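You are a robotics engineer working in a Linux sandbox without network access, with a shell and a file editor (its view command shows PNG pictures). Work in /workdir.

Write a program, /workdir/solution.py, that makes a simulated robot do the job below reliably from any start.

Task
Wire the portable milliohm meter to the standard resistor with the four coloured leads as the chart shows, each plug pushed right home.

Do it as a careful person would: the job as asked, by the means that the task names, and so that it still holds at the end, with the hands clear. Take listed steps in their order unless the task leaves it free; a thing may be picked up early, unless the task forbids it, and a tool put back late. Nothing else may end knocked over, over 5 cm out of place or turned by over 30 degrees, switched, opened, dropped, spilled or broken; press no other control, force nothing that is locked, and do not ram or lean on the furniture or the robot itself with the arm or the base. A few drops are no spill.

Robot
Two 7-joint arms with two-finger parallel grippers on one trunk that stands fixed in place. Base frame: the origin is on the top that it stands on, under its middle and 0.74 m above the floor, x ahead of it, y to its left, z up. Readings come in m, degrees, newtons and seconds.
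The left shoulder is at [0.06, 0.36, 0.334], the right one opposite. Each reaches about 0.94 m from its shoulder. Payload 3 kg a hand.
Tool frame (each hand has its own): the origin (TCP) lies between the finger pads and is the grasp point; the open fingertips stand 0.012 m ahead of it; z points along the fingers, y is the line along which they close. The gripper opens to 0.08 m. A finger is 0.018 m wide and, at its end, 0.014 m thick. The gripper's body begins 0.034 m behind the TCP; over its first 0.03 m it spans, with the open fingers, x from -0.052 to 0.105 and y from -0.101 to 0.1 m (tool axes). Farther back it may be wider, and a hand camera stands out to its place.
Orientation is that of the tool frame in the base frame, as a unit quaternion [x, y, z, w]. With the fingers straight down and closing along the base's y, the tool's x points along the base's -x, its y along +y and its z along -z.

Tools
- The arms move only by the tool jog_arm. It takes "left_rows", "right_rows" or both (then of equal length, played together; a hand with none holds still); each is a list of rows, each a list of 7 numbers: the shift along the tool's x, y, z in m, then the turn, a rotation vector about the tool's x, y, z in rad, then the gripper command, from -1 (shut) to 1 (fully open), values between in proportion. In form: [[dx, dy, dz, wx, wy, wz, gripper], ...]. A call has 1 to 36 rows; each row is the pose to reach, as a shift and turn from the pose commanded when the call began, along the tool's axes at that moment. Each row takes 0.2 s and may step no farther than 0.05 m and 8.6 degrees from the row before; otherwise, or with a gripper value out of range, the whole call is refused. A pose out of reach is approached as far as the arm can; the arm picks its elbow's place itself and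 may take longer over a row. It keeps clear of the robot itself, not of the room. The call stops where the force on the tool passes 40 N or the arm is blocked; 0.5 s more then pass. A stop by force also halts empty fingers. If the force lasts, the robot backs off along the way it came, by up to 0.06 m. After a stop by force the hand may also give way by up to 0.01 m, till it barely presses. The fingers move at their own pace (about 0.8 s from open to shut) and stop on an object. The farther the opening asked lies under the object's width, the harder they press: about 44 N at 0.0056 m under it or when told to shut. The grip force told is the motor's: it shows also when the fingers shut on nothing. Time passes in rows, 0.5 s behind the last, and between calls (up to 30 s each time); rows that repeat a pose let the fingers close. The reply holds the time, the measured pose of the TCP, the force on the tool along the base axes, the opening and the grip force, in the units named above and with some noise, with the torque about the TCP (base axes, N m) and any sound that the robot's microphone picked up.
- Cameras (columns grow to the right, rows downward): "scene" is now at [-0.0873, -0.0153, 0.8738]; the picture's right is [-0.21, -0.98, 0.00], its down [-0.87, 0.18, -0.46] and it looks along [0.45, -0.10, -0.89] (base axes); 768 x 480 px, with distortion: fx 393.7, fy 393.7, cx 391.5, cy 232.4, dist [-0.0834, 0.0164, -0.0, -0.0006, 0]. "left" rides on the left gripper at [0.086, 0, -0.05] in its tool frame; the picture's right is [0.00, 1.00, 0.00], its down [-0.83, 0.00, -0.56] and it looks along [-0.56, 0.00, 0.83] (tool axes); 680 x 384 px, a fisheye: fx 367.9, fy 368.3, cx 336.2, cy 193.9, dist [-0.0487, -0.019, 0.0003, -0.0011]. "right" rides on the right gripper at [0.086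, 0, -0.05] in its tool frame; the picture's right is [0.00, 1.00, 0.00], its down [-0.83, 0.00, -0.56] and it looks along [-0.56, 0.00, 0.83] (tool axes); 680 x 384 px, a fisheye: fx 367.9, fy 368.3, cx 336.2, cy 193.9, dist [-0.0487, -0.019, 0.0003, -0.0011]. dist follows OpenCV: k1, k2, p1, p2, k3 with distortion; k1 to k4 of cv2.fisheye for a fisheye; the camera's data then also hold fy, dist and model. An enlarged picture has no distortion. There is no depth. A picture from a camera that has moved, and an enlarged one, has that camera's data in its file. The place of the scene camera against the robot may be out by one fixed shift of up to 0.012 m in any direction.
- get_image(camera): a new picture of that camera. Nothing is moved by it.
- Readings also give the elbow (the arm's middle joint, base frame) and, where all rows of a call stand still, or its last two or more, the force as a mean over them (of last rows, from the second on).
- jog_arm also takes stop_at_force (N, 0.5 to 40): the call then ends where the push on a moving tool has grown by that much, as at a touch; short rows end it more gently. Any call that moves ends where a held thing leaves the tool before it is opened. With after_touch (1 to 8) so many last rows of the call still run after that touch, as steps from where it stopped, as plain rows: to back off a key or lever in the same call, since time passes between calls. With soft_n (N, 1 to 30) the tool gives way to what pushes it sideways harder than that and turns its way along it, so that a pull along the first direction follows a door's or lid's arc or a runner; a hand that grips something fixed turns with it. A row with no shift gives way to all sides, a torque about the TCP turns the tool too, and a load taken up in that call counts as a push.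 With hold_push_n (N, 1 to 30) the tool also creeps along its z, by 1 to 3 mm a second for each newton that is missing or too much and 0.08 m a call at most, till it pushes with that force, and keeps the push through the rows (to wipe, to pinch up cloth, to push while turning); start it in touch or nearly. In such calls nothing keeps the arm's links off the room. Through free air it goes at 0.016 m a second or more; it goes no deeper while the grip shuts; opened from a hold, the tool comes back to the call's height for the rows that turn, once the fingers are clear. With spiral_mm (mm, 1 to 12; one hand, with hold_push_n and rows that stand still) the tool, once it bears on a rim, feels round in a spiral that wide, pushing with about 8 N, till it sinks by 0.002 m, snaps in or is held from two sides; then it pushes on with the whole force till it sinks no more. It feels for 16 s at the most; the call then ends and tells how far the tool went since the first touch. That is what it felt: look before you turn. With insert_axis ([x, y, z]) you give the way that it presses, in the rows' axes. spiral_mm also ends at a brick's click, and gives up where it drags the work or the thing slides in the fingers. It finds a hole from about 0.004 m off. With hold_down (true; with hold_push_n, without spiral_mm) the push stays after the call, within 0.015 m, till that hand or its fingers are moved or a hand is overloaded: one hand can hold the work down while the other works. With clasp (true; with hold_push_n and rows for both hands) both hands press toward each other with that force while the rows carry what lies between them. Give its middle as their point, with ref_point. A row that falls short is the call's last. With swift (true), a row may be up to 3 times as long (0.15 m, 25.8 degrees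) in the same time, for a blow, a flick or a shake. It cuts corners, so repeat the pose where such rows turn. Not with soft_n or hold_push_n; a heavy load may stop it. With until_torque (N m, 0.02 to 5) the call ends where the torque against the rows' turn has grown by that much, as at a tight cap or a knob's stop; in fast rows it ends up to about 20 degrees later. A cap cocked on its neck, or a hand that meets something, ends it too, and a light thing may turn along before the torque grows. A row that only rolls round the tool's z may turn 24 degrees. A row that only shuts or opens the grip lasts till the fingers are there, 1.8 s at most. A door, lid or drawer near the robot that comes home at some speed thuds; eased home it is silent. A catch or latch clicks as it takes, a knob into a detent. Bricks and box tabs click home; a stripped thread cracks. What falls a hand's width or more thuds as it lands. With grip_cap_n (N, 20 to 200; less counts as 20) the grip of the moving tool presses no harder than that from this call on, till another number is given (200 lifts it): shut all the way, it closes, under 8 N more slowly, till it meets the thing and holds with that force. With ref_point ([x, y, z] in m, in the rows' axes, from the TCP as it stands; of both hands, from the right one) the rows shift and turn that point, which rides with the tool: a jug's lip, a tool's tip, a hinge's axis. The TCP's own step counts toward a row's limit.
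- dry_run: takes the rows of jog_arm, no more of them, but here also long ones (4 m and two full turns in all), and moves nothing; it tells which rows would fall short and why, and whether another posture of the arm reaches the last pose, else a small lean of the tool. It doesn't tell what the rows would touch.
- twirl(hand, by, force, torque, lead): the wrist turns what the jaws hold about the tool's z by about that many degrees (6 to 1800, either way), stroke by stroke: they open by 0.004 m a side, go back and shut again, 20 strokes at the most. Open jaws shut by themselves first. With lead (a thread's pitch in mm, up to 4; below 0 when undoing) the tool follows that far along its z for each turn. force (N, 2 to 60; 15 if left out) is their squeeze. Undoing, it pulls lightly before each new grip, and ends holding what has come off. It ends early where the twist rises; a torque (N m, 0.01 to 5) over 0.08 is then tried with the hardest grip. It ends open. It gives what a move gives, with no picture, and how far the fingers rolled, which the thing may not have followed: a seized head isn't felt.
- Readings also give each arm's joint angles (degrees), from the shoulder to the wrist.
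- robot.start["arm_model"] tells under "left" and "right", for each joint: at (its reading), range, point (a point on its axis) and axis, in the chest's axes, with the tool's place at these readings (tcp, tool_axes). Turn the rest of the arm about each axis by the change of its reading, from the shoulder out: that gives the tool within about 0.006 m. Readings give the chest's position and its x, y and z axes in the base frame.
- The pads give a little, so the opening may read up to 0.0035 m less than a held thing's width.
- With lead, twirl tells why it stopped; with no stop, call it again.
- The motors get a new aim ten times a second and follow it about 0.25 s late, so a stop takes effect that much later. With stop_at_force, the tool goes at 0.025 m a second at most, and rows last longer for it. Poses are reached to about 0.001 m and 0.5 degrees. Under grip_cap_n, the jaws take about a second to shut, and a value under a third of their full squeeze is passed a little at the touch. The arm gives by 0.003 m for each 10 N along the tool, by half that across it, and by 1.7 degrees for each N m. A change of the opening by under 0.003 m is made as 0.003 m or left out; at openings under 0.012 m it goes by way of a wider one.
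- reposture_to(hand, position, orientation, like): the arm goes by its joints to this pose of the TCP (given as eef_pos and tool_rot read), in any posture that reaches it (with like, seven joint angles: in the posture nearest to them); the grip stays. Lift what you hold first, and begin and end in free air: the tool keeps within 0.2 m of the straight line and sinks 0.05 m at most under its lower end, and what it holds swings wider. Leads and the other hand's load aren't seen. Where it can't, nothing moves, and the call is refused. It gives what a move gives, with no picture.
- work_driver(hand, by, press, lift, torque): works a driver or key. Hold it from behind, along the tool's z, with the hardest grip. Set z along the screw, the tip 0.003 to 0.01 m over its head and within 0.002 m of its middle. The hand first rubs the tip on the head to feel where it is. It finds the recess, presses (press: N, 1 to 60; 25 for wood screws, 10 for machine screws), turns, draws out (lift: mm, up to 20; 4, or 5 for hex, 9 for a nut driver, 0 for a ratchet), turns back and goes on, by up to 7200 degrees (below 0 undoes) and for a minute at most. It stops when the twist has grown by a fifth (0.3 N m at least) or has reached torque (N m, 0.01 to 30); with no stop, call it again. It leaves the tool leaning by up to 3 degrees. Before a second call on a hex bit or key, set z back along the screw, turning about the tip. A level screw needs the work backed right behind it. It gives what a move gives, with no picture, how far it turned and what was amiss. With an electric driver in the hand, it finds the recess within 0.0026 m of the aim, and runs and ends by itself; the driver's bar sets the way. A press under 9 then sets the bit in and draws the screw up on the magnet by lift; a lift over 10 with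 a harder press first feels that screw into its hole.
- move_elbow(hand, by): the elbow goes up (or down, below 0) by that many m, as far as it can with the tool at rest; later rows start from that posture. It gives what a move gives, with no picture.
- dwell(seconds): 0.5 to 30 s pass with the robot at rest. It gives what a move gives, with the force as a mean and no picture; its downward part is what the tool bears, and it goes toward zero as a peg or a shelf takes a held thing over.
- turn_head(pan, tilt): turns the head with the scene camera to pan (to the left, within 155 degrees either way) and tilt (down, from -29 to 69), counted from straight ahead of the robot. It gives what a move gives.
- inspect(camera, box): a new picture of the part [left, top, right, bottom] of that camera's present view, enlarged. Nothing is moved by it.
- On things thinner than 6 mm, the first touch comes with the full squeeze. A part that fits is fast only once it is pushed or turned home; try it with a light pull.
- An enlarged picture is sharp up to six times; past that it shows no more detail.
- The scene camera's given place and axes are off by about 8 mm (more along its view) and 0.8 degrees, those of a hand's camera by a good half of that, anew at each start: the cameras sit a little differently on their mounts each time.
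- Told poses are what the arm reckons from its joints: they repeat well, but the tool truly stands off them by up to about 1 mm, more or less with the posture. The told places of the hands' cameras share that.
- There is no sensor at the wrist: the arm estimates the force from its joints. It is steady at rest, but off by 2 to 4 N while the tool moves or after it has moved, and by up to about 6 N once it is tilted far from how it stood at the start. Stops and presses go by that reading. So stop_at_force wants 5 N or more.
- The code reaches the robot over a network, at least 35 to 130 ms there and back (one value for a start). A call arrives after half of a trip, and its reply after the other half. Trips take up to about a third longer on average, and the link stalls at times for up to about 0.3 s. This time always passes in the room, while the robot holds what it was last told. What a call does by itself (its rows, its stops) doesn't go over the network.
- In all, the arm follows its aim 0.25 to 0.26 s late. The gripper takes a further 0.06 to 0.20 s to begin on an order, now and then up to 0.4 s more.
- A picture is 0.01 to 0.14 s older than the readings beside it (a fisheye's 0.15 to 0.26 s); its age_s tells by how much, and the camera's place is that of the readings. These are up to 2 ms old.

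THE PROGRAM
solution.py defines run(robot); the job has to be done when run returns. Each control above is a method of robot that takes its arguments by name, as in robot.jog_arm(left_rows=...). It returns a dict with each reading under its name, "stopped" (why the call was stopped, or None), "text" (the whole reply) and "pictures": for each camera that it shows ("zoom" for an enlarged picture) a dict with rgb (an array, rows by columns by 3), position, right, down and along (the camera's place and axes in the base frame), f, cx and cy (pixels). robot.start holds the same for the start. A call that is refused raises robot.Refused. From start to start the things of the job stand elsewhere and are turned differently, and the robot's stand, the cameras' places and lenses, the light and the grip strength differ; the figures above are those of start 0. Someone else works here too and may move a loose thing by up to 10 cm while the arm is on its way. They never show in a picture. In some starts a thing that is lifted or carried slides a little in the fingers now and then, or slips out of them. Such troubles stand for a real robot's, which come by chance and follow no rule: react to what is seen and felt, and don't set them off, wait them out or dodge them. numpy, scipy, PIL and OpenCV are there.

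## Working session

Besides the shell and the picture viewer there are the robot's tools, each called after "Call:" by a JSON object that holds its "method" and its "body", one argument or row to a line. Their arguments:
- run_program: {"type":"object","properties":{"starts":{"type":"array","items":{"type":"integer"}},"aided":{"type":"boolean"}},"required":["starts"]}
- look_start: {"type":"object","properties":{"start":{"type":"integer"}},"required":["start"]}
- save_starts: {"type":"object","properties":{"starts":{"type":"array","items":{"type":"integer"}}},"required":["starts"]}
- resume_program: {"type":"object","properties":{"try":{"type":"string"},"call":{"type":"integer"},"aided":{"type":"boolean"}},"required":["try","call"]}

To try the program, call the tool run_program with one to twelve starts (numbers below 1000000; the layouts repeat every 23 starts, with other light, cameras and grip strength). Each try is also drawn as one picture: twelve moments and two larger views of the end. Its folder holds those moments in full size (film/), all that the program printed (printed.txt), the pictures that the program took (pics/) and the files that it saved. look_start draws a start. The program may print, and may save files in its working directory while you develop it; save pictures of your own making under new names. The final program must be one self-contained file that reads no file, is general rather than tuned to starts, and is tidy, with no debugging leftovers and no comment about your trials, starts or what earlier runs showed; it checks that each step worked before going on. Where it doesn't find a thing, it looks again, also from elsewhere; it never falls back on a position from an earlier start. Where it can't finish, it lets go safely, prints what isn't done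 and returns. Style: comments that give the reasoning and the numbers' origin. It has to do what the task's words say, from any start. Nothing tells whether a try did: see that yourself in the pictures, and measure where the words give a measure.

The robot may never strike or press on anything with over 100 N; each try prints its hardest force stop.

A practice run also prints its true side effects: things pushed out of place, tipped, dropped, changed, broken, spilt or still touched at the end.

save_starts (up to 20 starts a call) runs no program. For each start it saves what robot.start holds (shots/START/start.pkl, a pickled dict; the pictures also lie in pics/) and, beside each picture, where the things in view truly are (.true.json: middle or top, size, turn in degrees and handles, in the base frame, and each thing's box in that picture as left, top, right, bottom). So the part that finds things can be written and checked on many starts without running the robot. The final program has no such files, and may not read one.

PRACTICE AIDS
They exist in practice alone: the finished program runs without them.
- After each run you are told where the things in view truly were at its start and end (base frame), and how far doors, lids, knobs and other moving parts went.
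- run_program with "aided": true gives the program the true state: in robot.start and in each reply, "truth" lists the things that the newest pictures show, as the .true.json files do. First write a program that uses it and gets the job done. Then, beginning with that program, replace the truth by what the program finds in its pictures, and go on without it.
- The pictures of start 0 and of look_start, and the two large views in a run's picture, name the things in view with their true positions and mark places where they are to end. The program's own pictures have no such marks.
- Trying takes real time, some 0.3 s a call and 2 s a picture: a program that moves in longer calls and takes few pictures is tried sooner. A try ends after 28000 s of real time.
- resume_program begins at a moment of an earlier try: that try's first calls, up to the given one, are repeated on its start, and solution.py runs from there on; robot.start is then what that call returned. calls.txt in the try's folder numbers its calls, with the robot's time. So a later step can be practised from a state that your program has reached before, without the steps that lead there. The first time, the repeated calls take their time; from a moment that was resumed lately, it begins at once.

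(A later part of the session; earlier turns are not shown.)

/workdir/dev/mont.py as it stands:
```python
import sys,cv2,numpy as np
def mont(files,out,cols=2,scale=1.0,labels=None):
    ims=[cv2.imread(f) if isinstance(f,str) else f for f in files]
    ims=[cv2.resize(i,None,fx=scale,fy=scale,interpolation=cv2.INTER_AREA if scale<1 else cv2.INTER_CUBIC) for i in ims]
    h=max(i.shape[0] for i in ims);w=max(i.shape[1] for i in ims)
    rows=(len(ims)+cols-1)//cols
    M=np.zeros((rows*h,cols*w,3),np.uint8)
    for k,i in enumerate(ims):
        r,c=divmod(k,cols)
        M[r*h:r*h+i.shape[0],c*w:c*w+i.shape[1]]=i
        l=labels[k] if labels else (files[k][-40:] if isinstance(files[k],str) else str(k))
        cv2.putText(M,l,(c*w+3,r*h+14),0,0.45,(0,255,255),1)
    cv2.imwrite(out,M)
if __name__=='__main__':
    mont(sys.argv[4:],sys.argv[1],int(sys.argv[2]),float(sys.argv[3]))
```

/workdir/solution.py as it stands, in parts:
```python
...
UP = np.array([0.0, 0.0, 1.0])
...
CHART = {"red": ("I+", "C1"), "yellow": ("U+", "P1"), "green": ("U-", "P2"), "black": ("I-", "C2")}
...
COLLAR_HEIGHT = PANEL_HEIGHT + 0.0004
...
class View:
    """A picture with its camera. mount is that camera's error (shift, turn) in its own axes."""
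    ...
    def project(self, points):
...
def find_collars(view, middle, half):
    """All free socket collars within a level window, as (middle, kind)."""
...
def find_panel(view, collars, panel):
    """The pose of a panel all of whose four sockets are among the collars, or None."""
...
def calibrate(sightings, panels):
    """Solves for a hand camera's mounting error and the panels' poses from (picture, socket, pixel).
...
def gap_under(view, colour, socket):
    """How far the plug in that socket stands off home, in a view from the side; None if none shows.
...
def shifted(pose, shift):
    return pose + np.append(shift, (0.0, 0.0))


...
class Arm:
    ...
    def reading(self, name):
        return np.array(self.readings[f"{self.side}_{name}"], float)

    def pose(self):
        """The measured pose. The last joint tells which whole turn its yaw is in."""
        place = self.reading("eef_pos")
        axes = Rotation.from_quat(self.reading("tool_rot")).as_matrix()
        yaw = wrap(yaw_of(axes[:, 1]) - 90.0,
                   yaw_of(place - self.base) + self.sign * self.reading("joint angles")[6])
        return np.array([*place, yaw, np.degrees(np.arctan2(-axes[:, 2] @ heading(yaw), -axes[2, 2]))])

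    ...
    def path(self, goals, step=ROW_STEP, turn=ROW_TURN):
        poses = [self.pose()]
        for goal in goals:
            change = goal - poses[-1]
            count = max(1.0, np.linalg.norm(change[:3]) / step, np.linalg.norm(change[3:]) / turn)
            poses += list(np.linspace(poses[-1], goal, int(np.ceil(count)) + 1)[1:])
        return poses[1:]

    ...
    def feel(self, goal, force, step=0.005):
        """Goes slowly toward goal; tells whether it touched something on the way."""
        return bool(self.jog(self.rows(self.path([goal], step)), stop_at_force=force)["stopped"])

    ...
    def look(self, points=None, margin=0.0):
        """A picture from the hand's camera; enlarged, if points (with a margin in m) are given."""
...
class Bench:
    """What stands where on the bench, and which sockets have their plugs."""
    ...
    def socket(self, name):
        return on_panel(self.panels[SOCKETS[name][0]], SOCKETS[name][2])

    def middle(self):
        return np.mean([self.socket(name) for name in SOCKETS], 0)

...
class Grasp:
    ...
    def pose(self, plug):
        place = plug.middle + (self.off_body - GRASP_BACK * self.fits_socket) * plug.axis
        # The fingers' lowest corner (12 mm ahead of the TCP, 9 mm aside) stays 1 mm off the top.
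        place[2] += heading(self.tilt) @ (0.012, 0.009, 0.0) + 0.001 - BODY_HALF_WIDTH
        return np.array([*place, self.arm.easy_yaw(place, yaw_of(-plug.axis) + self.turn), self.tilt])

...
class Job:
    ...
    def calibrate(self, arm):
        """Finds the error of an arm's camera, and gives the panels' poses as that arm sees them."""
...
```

View /tmp/m1041.png

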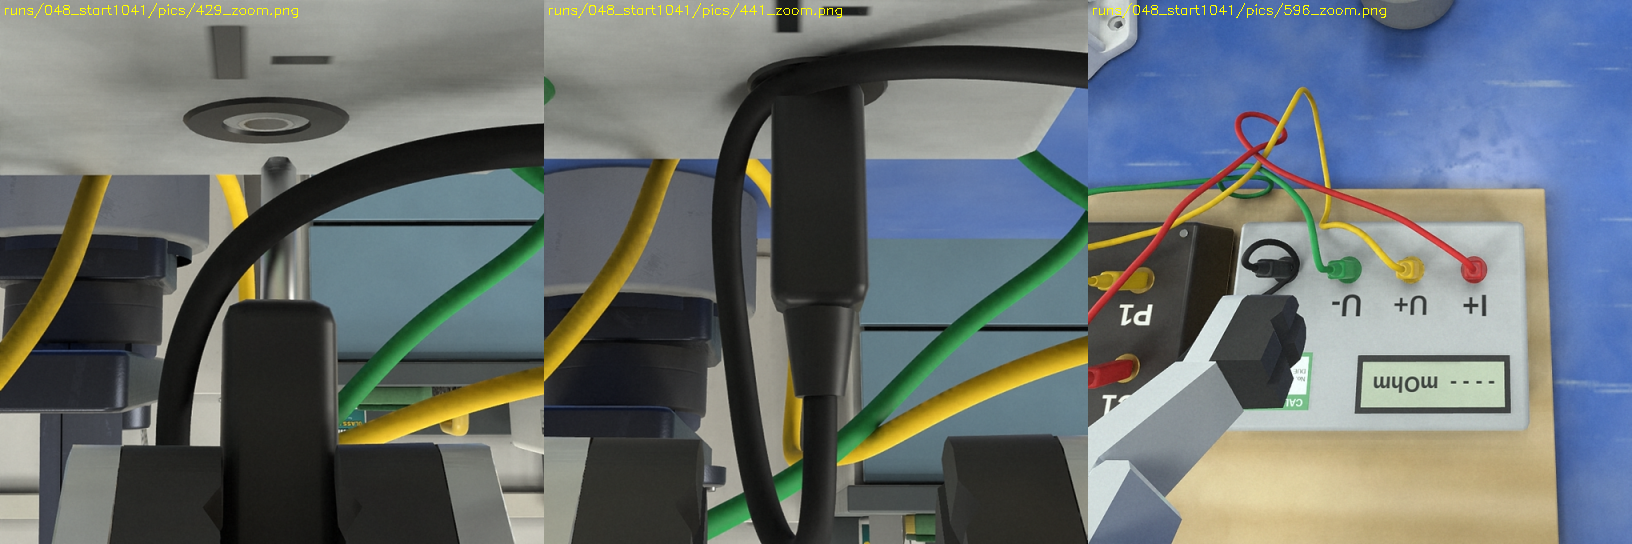

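```bash
cd /workdir; cat > dev/gaps.py <<'EOF'
import sys,glob,json,os,pickle
import numpy as np
from PIL import Image
from multiprocessing import Pool
sys.path.insert(0,'/workdir')
import solution as S
def load(j):
    d=json.load(open(j)); d['rgb']=np.asarray(Image.open(j[:-5]+'.png').convert('RGB')); return d
num=lambda f:int(os.path.basename(f).split('_')[0])
def one(run):
    js=sorted(glob.glob(run+'/pics/*.json'),key=num)
    first=min(num(j) for j in js if 'zoom' in j)
    mounts={};found=[]
    for side in ('left','right'):
        views=[S.View(load(j)) for j in js if 0<num(j)<first and j.endswith(side+'.json')]
        for k,(v,xy) in enumerate(zip(views,((0.32,-0.10),(0.28,-0.22),(0.36,0.05),(0.45,-0.10)))):
            c=S.find_collars(v,xy,(0.18,0.36)); p={n:S.find_panel(v,c,n) for n in S.PANEL_HALF}
            if all(x is not None for x in p.values()): break
        b=S.Bench(p); si=[]
        for v in views[k:]:
            pairs=[(n,v.project(pl)) for pl,_ in S.find_collars(v,b.middle(),(0.09,0.22)) for n in S.SOCKETS if np.linalg.norm(pl-b.socket(n))<0.021]
            if pairs: si.append((v.picture,*zip(*pairs)))
        mounts[side],p=S.calibrate(si,b.panels); found.append(p)
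    b=S.Bench({n:(found[0][n]+found[1][n])/2 for n in S.PANEL_HALF})
    out=[];side=None
    for j in js:
        if 'zoom' not in j:
            side=os.path.basename(j).split('_')[1][:-5]; continue
        d=json.load(open(j))
        if abs(d['position'][2]-0.1256)<0.008 and abs(d['along'][2]+0.4046)<0.04:
            name=min(S.SOCKETS,key=lambda n:np.linalg.norm((b.socket(n)+(0.13,0,0)-d['position'])[:2]))
            col=[c for c in S.CHART if name in S.CHART[c]][0]
            out.append((j,side,mounts[side],col,name,b.socket(name),S.gap_under(S.View(load(j),mounts[side]),col,b.socket(name))))
    return out
if __name__=='__main__':
    runs=sorted(r for k in ('038','039','042','047','048') for r in glob.glob('runs/%s_start*'%k))
    with Pool(4) as p: rows=sum(p.map(one,runs),[])
    pickle.dump(rows,open('/tmp/gaps_all.pkl','wb'))
    g=np.array([r[-1] for r in rows if r[-1] is not None])*1e3
    print(len(rows),'None',len(rows)-len(g),np.percentile(g,[0,1,5,50,90,95]).round(2))
    for r in rows:
        if r[-1] is None or r[-1]>0.00065 or r[-1]<-0.0009 or ('1041' in r[0]): print(r[0].split('start')[1].replace('/pics/',' ')[:-10],r[1][0],r[4],None if r[-1] is None else round(r[-1]*1e3,1),end=' | ')
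EOF
OMP_NUM_THREADS=1 python3 dev/gaps.py
```

```text
487 None 0 [-0.7 -0.6 -0.4  0.   0.3  0.5]
989 377 r C2 1.0 | 989 502 l I+ 1.5 | 1000 603 l C1 3.1 | 1000 612 l C1 2.5 | 1002 317 l P1 1.6 | 1003 146 r P2 1.3 | 1005 435 r C2 0.8 | 1006 522 l I+ 3.3 | 1016 378 r C2 1.4 | 1020 262 l U+ 1.2 | 1021 219 r P2 9.2 | 1025 229 r U- 4.3 | 1027 197 r U- 0.8 | 1039 365 l P1 0.7 | 1041 133 r P2 -0.3 | 1041 195 r U- -0.2 | 1041 260 l U+ 0.0 | 1041 320 l P1 0.1 | 1041 383 r C2 -0.3 | 1041 441 r I- -0.1 | 1041 501 l I+ 0.0 | 1041 589 l C1 0.6 | 1042 262 l U+ 2.2 | 1042 332 l P1 0.8 | 1044 467 r I- 2.6 | 1044 478 r I- 2.2 | 
```

```bash
cd /workdir; python3 - <<'EOF'
s=open('/tmp/solution_047.py').read()
s+='''

def run(robot):
    np.set_printoptions(precision=4, suppress=True, linewidth=200)
    for side in ("left", "right"):
        robot.start["pictures"][side] = robot.get_image(camera=side)["pictures"][side]
    robot.start.update({k: v for k, v in robot.dwell(seconds=0.5).items() if k != "pictures"})
    if "arm_model" not in robot.start:
        robot.start["arm_model"] = {"left": {"point": [[0.06, 0.36, 0.0]]}, "right": {"point": [[0.06, -0.36, 0.0]]}}
    job = Job(robot)
    arm = job.arms[1]
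    arm.opening = 0.022
    socket = np.array([0.282, -0.0678, COLLAR_HEIGHT])
    def show(tag):
        t = robot.get_image(camera="left")["truth"]
        print(tag, arm.pose()[:3], "F", arm.reading("contact_force"),
              [(x["centre"], x["tilt"], x["foot_top_z"]) for x in t if x["name"] == "black banana plug" and x["centre"][1] > -0.1])
    show("at the picture")
    #PROBE
    for k in range(3):
        print("gap", gap_under(arm.look(socket + 0.024 * UP, 0.032), "black", socket))
        arm.readings.update(robot.dwell(seconds=8))
        show("after 8 s more")
    print("gap", gap_under(arm.look(socket + 0.024 * UP, 0.032), "black", socket))
    for k in range(4):
        touched = arm.feel(shifted(arm.pose(), 0.055 * UP), 8.0, 0.02)
        show("lifted, touched %s" % touched)
'''
open('/workdir/solution.py','w').write(s); open('/tmp/probe1041.py','w').write(s)
EOF
echo ok
```

```text
ok
```

Call:
{"method": "resume_program", "body": {
  "try": "048_start1041",
  "call": 395,
  "aided": true
}}

```text
start 1041: the program ran to its end; ended at 643 s after 23 calls; force stops 0; side effects: none; picture: runs/049_start1041/film.png
truly, at the start (base frame, m): yellow test lead middle [0.471, 0.399, 0.003]; yellow banana plug middle [0.353, 0.441, 0.006], turned -116.0 degrees; yellow banana plug middle [0.335, 0.405, 0.006], turned -116.0 degrees; red test lead middle [0.349, 0.325, 0.003]; red banana plug middle [0.193, 0.334, 0.006], turned -67.0 degrees; red banana plug middle [0.209, 0.297, 0.006], turned -67.0 degrees; black test lead middle [0.377, -0.518, 0.003]; green test lead middle [0.536, -0.583, 0.003]; green banana plug middle [0.382, -0.57, 0.006], turned -89.0 degrees; green banana plug middle [0.384, -0.61, 0.006],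 turned -87.0 degrees; wiring chart middle [0.639, -0.05, 0.133], turned -90.0 degrees; portable milliohm meter middle [0.317, 0.0, 0.04], turned -90.0 degrees; tumble drum middle [0.95, -0.421, 0.231], turned to 0.0 degrees (shut 0.0, open 360.0); notebook middle [0.635, 0.355, 0.007], turned 2.0 degrees; standard resistor middle [0.317, -0.21, 0.04], turned -90.0 degrees; four-wire kit board middle [0.372, -0.09, 0.006], turned -90.0 degrees
truly, at the end (base frame, m): yellow test lead middle [0.232, -0.077, 0.095]; yellow banana plug middle [0.282, 0.022, 0.075], turned 91.0 degrees; yellow banana plug middle [0.289, -0.17, 0.075], turned -90.0 degrees; red test lead middle [0.346, 0.327, 0.003]; red banana plug middle [0.189, 0.333, 0.006], turned -63.0 degrees; red banana plug middle [0.209, 0.297, 0.006], turned -66.0 degrees; black test lead middle [0.311, -0.171, 0.113]; black banana plug middle [0.347, -0.25, 0.075], turned 90.0 degrees; black banana plug middle [0.282, -0.068, 0.075], turned 90.0 degrees; green test lead middle [0.235, -0.127, 0.09]; green banana plug middle [0.289, -0.25, 0.075], turned 86.0 degrees; green banana plug middle [0.282, -0.023, 0.075], turned -88.0 degrees; portable milliohm meter middle [0.317, 0.0, 0.04], turned -90.0 degrees; four-wire kit board middle [0.372, -0.09, 0.006], turned -90.0 degrees; standard resistor middle [0.317, -0.21, 0.04], turned -90.0 degrees; wiring chart middle [0.639, -0.05, 0.133], turned -90.0 degrees
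truly, parts that move: tumble drum turns from 0 (shut) to 360 (open) degrees: 0 at the start, 0 to 0 on the way, 0 at the end
at the picture [ 0.3121 -0.0669  0.1282] F [-0.1 -0.4  1.2] [([0.282, -0.068, 0.075], 1, [0.052, 0.098])]
gap 0.0020000000000000013
after 8 s more [ 0.3121 -0.0669  0.1282] F [ 0.  -0.4  1.1] [([0.282, -0.068, 0.075], 1, [0.052, 0.098])]
gap 0.0020000000000000013
after 8 s more [ 0.3121 -0.0669  0.1282] F [-0.1 -0.4  1.2] [([0.282, -0.068, 0.075], 1, [0.052, 0.098])]
gap 0.0020000000000000013
after 8 s more [ 0.3121 -0.0669  0.1282] F [-0.2 -0.6  1.2] [([0.282, -0.068, 0.075], 1, [0.052, 0.098])]
gap 0.0020000000000000013
lifted, touched False [ 0.3124 -0.0671  0.1834] F [-0.5 -1.5 -0.3] [([0.282, -0.068, 0.075], 1, [0.052, 0.098])]
lifted, touched False [ 0.3121 -0.0672  0.2392] F [1.4 0.5 1.9] [([0.282, -0.068, 0.075], 1, [0.052, 0.098])]
lifted, touched False [ 0.312  -0.0669  0.2939] F [ 2.3 -3.   1.1] [([0.282, -0.068, 0.075], 1, [0.052, 0.098])]
lifted, touched False [ 0.3113 -0.0672  0.3484] F [0.4 0.8 1.6] [([0.282, -0.068, 0.075], 1, [0.052, 0.098])]
```

```bash
cd /workdir; cp /tmp/solution_047.py solution.py; cmp solution.py runs/048_start1041/solution.py && echo "final file restored"
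```

```text
final file restored
```

```bash
cd /workdir; python3 - <<'EOF'
s=open('/tmp/probe1041.py').read()
s=s[:s.index('    #PROBE')]
s+='''    arm.feel(shifted(arm.pose(), 0.22 * UP), 8.0, 0.02)
    for k in range(9):
        arm.readings.update(robot.dwell(seconds=30))
        show("%d s" % (30 * k + 30))
'''
open('/workdir/solution.py','w').write(s)
EOF
```

```text
(no output)
```

Call:
{"method": "resume_program", "body": {
  "try": "048_start1041",
  "call": 395,
  "aided": true
}}

```text
start 1041: the program ran to its end; ended at 890 s after 23 calls; force stops 0; side effects: none; picture: runs/050_start1041/film.png
truly, at the start (base frame, m): yellow test lead middle [0.471, 0.399, 0.003]; yellow banana plug middle [0.353, 0.441, 0.006], turned -116.0 degrees; yellow banana plug middle [0.335, 0.405, 0.006], turned -116.0 degrees; red test lead middle [0.349, 0.325, 0.003]; red banana plug middle [0.193, 0.334, 0.006], turned -67.0 degrees; red banana plug middle [0.209, 0.297, 0.006], turned -67.0 degrees; black test lead middle [0.377, -0.518, 0.003]; green test lead middle [0.536, -0.583, 0.003]; green banana plug middle [0.382, -0.57, 0.006], turned -89.0 degrees; green banana plug middle [0.384, -0.61, 0.006], turned -87.0 degrees; wiring chart middle [0.639, -0.05, 0.133], turned -90.0 degrees; portable milliohm meter middle [0.317, 0.0, 0.04], turned -90.0 degrees; tumble drum middle [0.95, -0.421, 0.231], turned to 0.0 degrees (shut 0.0, open 360.0); notebook middle [0.635, 0.355, 0.007], turned 2.0 degrees; standard resistor middle [0.317, -0.21, 0.04], turned -90.0 degrees; four-wire kit board middle [0.372, -0.09, 0.006], turned -90.0 degrees
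truly, at the end (base frame, m): yellow test lead middle [0.232, -0.077, 0.095]; yellow banana plug middle [0.282, 0.022, 0.075], turned 91.0 degrees; yellow banana plug middle [0.289, -0.17, 0.075], turned -90.0 degrees; red test lead middle [0.346, 0.327, 0.003]; red banana plug middle [0.189, 0.333, 0.006], turned -63.0 degrees; red banana plug middle [0.209, 0.297, 0.006], turned -66.0 degrees; black test lead middle [0.311, -0.171, 0.113]; black banana plug middle [0.347, -0.25, 0.075], turned 90.0 degrees; black banana plug middle [0.282, -0.068, 0.075], turned 90.0 degrees; green test lead middle [0.235, -0.127, 0.09]; green banana plug middle [0.289, -0.25, 0.075], turned 86.0 degrees; green banana plug middle [0.282, -0.023, 0.075], turned -88.0 degrees; portable milliohm meter middle [0.317, 0.0, 0.04], turned -90.0 degrees; four-wire kit board middle [0.372, -0.09, 0.006], turned -90.0 degrees; standard resistor middle [0.317, -0.21, 0.04], turned -90.0 degrees; wiring chart middle [0.639, -0.05, 0.133], turned -90.0 degrees
truly, parts that move: tumble drum turns from 0 (shut) to 360 (open) degrees: 0 at the start, 0 to 0 on the way, 0 at the end
at the picture [ 0.3119 -0.0671  0.1282] F [-0.1 -0.4  1.2] [([0.282, -0.068, 0.075], 1, [0.052, 0.098])]
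30 s [ 0.312  -0.0669  0.3481] F [ 2.2 -0.7  0.3] [([0.282, -0.068, 0.075], 1, [0.052, 0.098])]
60 s [ 0.312  -0.0669  0.3481] F [ 2.1 -0.6  0.4] [([0.282, -0.068, 0.075], 1, [0.052, 0.098])]
90 s [ 0.312  -0.0669  0.3481] F [ 2.3 -0.6  0.4] [([0.282, -0.068, 0.075], 1, [0.052, 0.098])]
120 s [ 0.312  -0.0669  0.3481] F [ 2.3 -0.5  0.3] [([0.282, -0.068, 0.075], 1, [0.052, 0.098])]
150 s [ 0.312  -0.0669  0.3481] F [ 2.4 -0.6  0.5] [([0.282, -0.068, 0.075], 1, [0.052, 0.098])]
180 s [ 0.312  -0.0669  0.3481] F [ 2.5 -0.7  0.6] [([0.282, -0.068, 0.075], 1, [0.052, 0.098])]
210 s [ 0.312  -0.0669  0.3481] F [ 2.7 -0.5  0.5] [([0.282, -0.068, 0.075], 1, [0.052, 0.098])]
240 s [ 0.312  -0.0669  0.3481] F [ 2.6 -0.5  0.6] [([0.282, -0.068, 0.075], 1, [0.052, 0.098])]
270 s [ 0.312  -0.0669  0.3481] F [ 2.5 -0.4  0.5] [([0.282, -0.068, 0.075], 1, [0.052, 0.098])]
```

```bash
cd /workdir; cp /tmp/solution_047.py solution.py; cmp solution.py runs/048_start1041/solution.py && echo "final file restored"
```

```text
final file restored
```

```bash
cd /workdir; cmp solution.py /tmp/solution_047.py && echo unchanged; F=$(ls runs/048_start1041/pics/*_zoom.png | sort -t/ -k4 -n | tail -7); set -- $F; python3 dev/mont.py /tmp/m1041b.png 4 0.7 $2 $4 $5 $7
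```

```text
unchanged
```

View /tmp/m1041b.png

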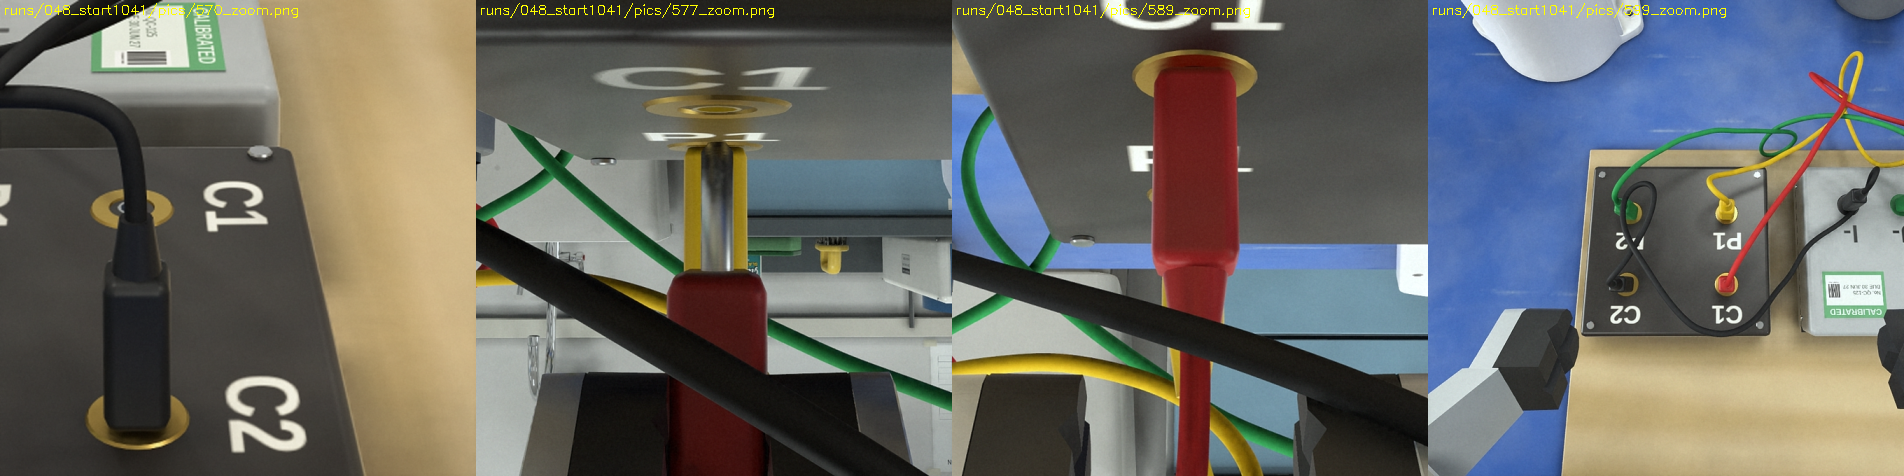

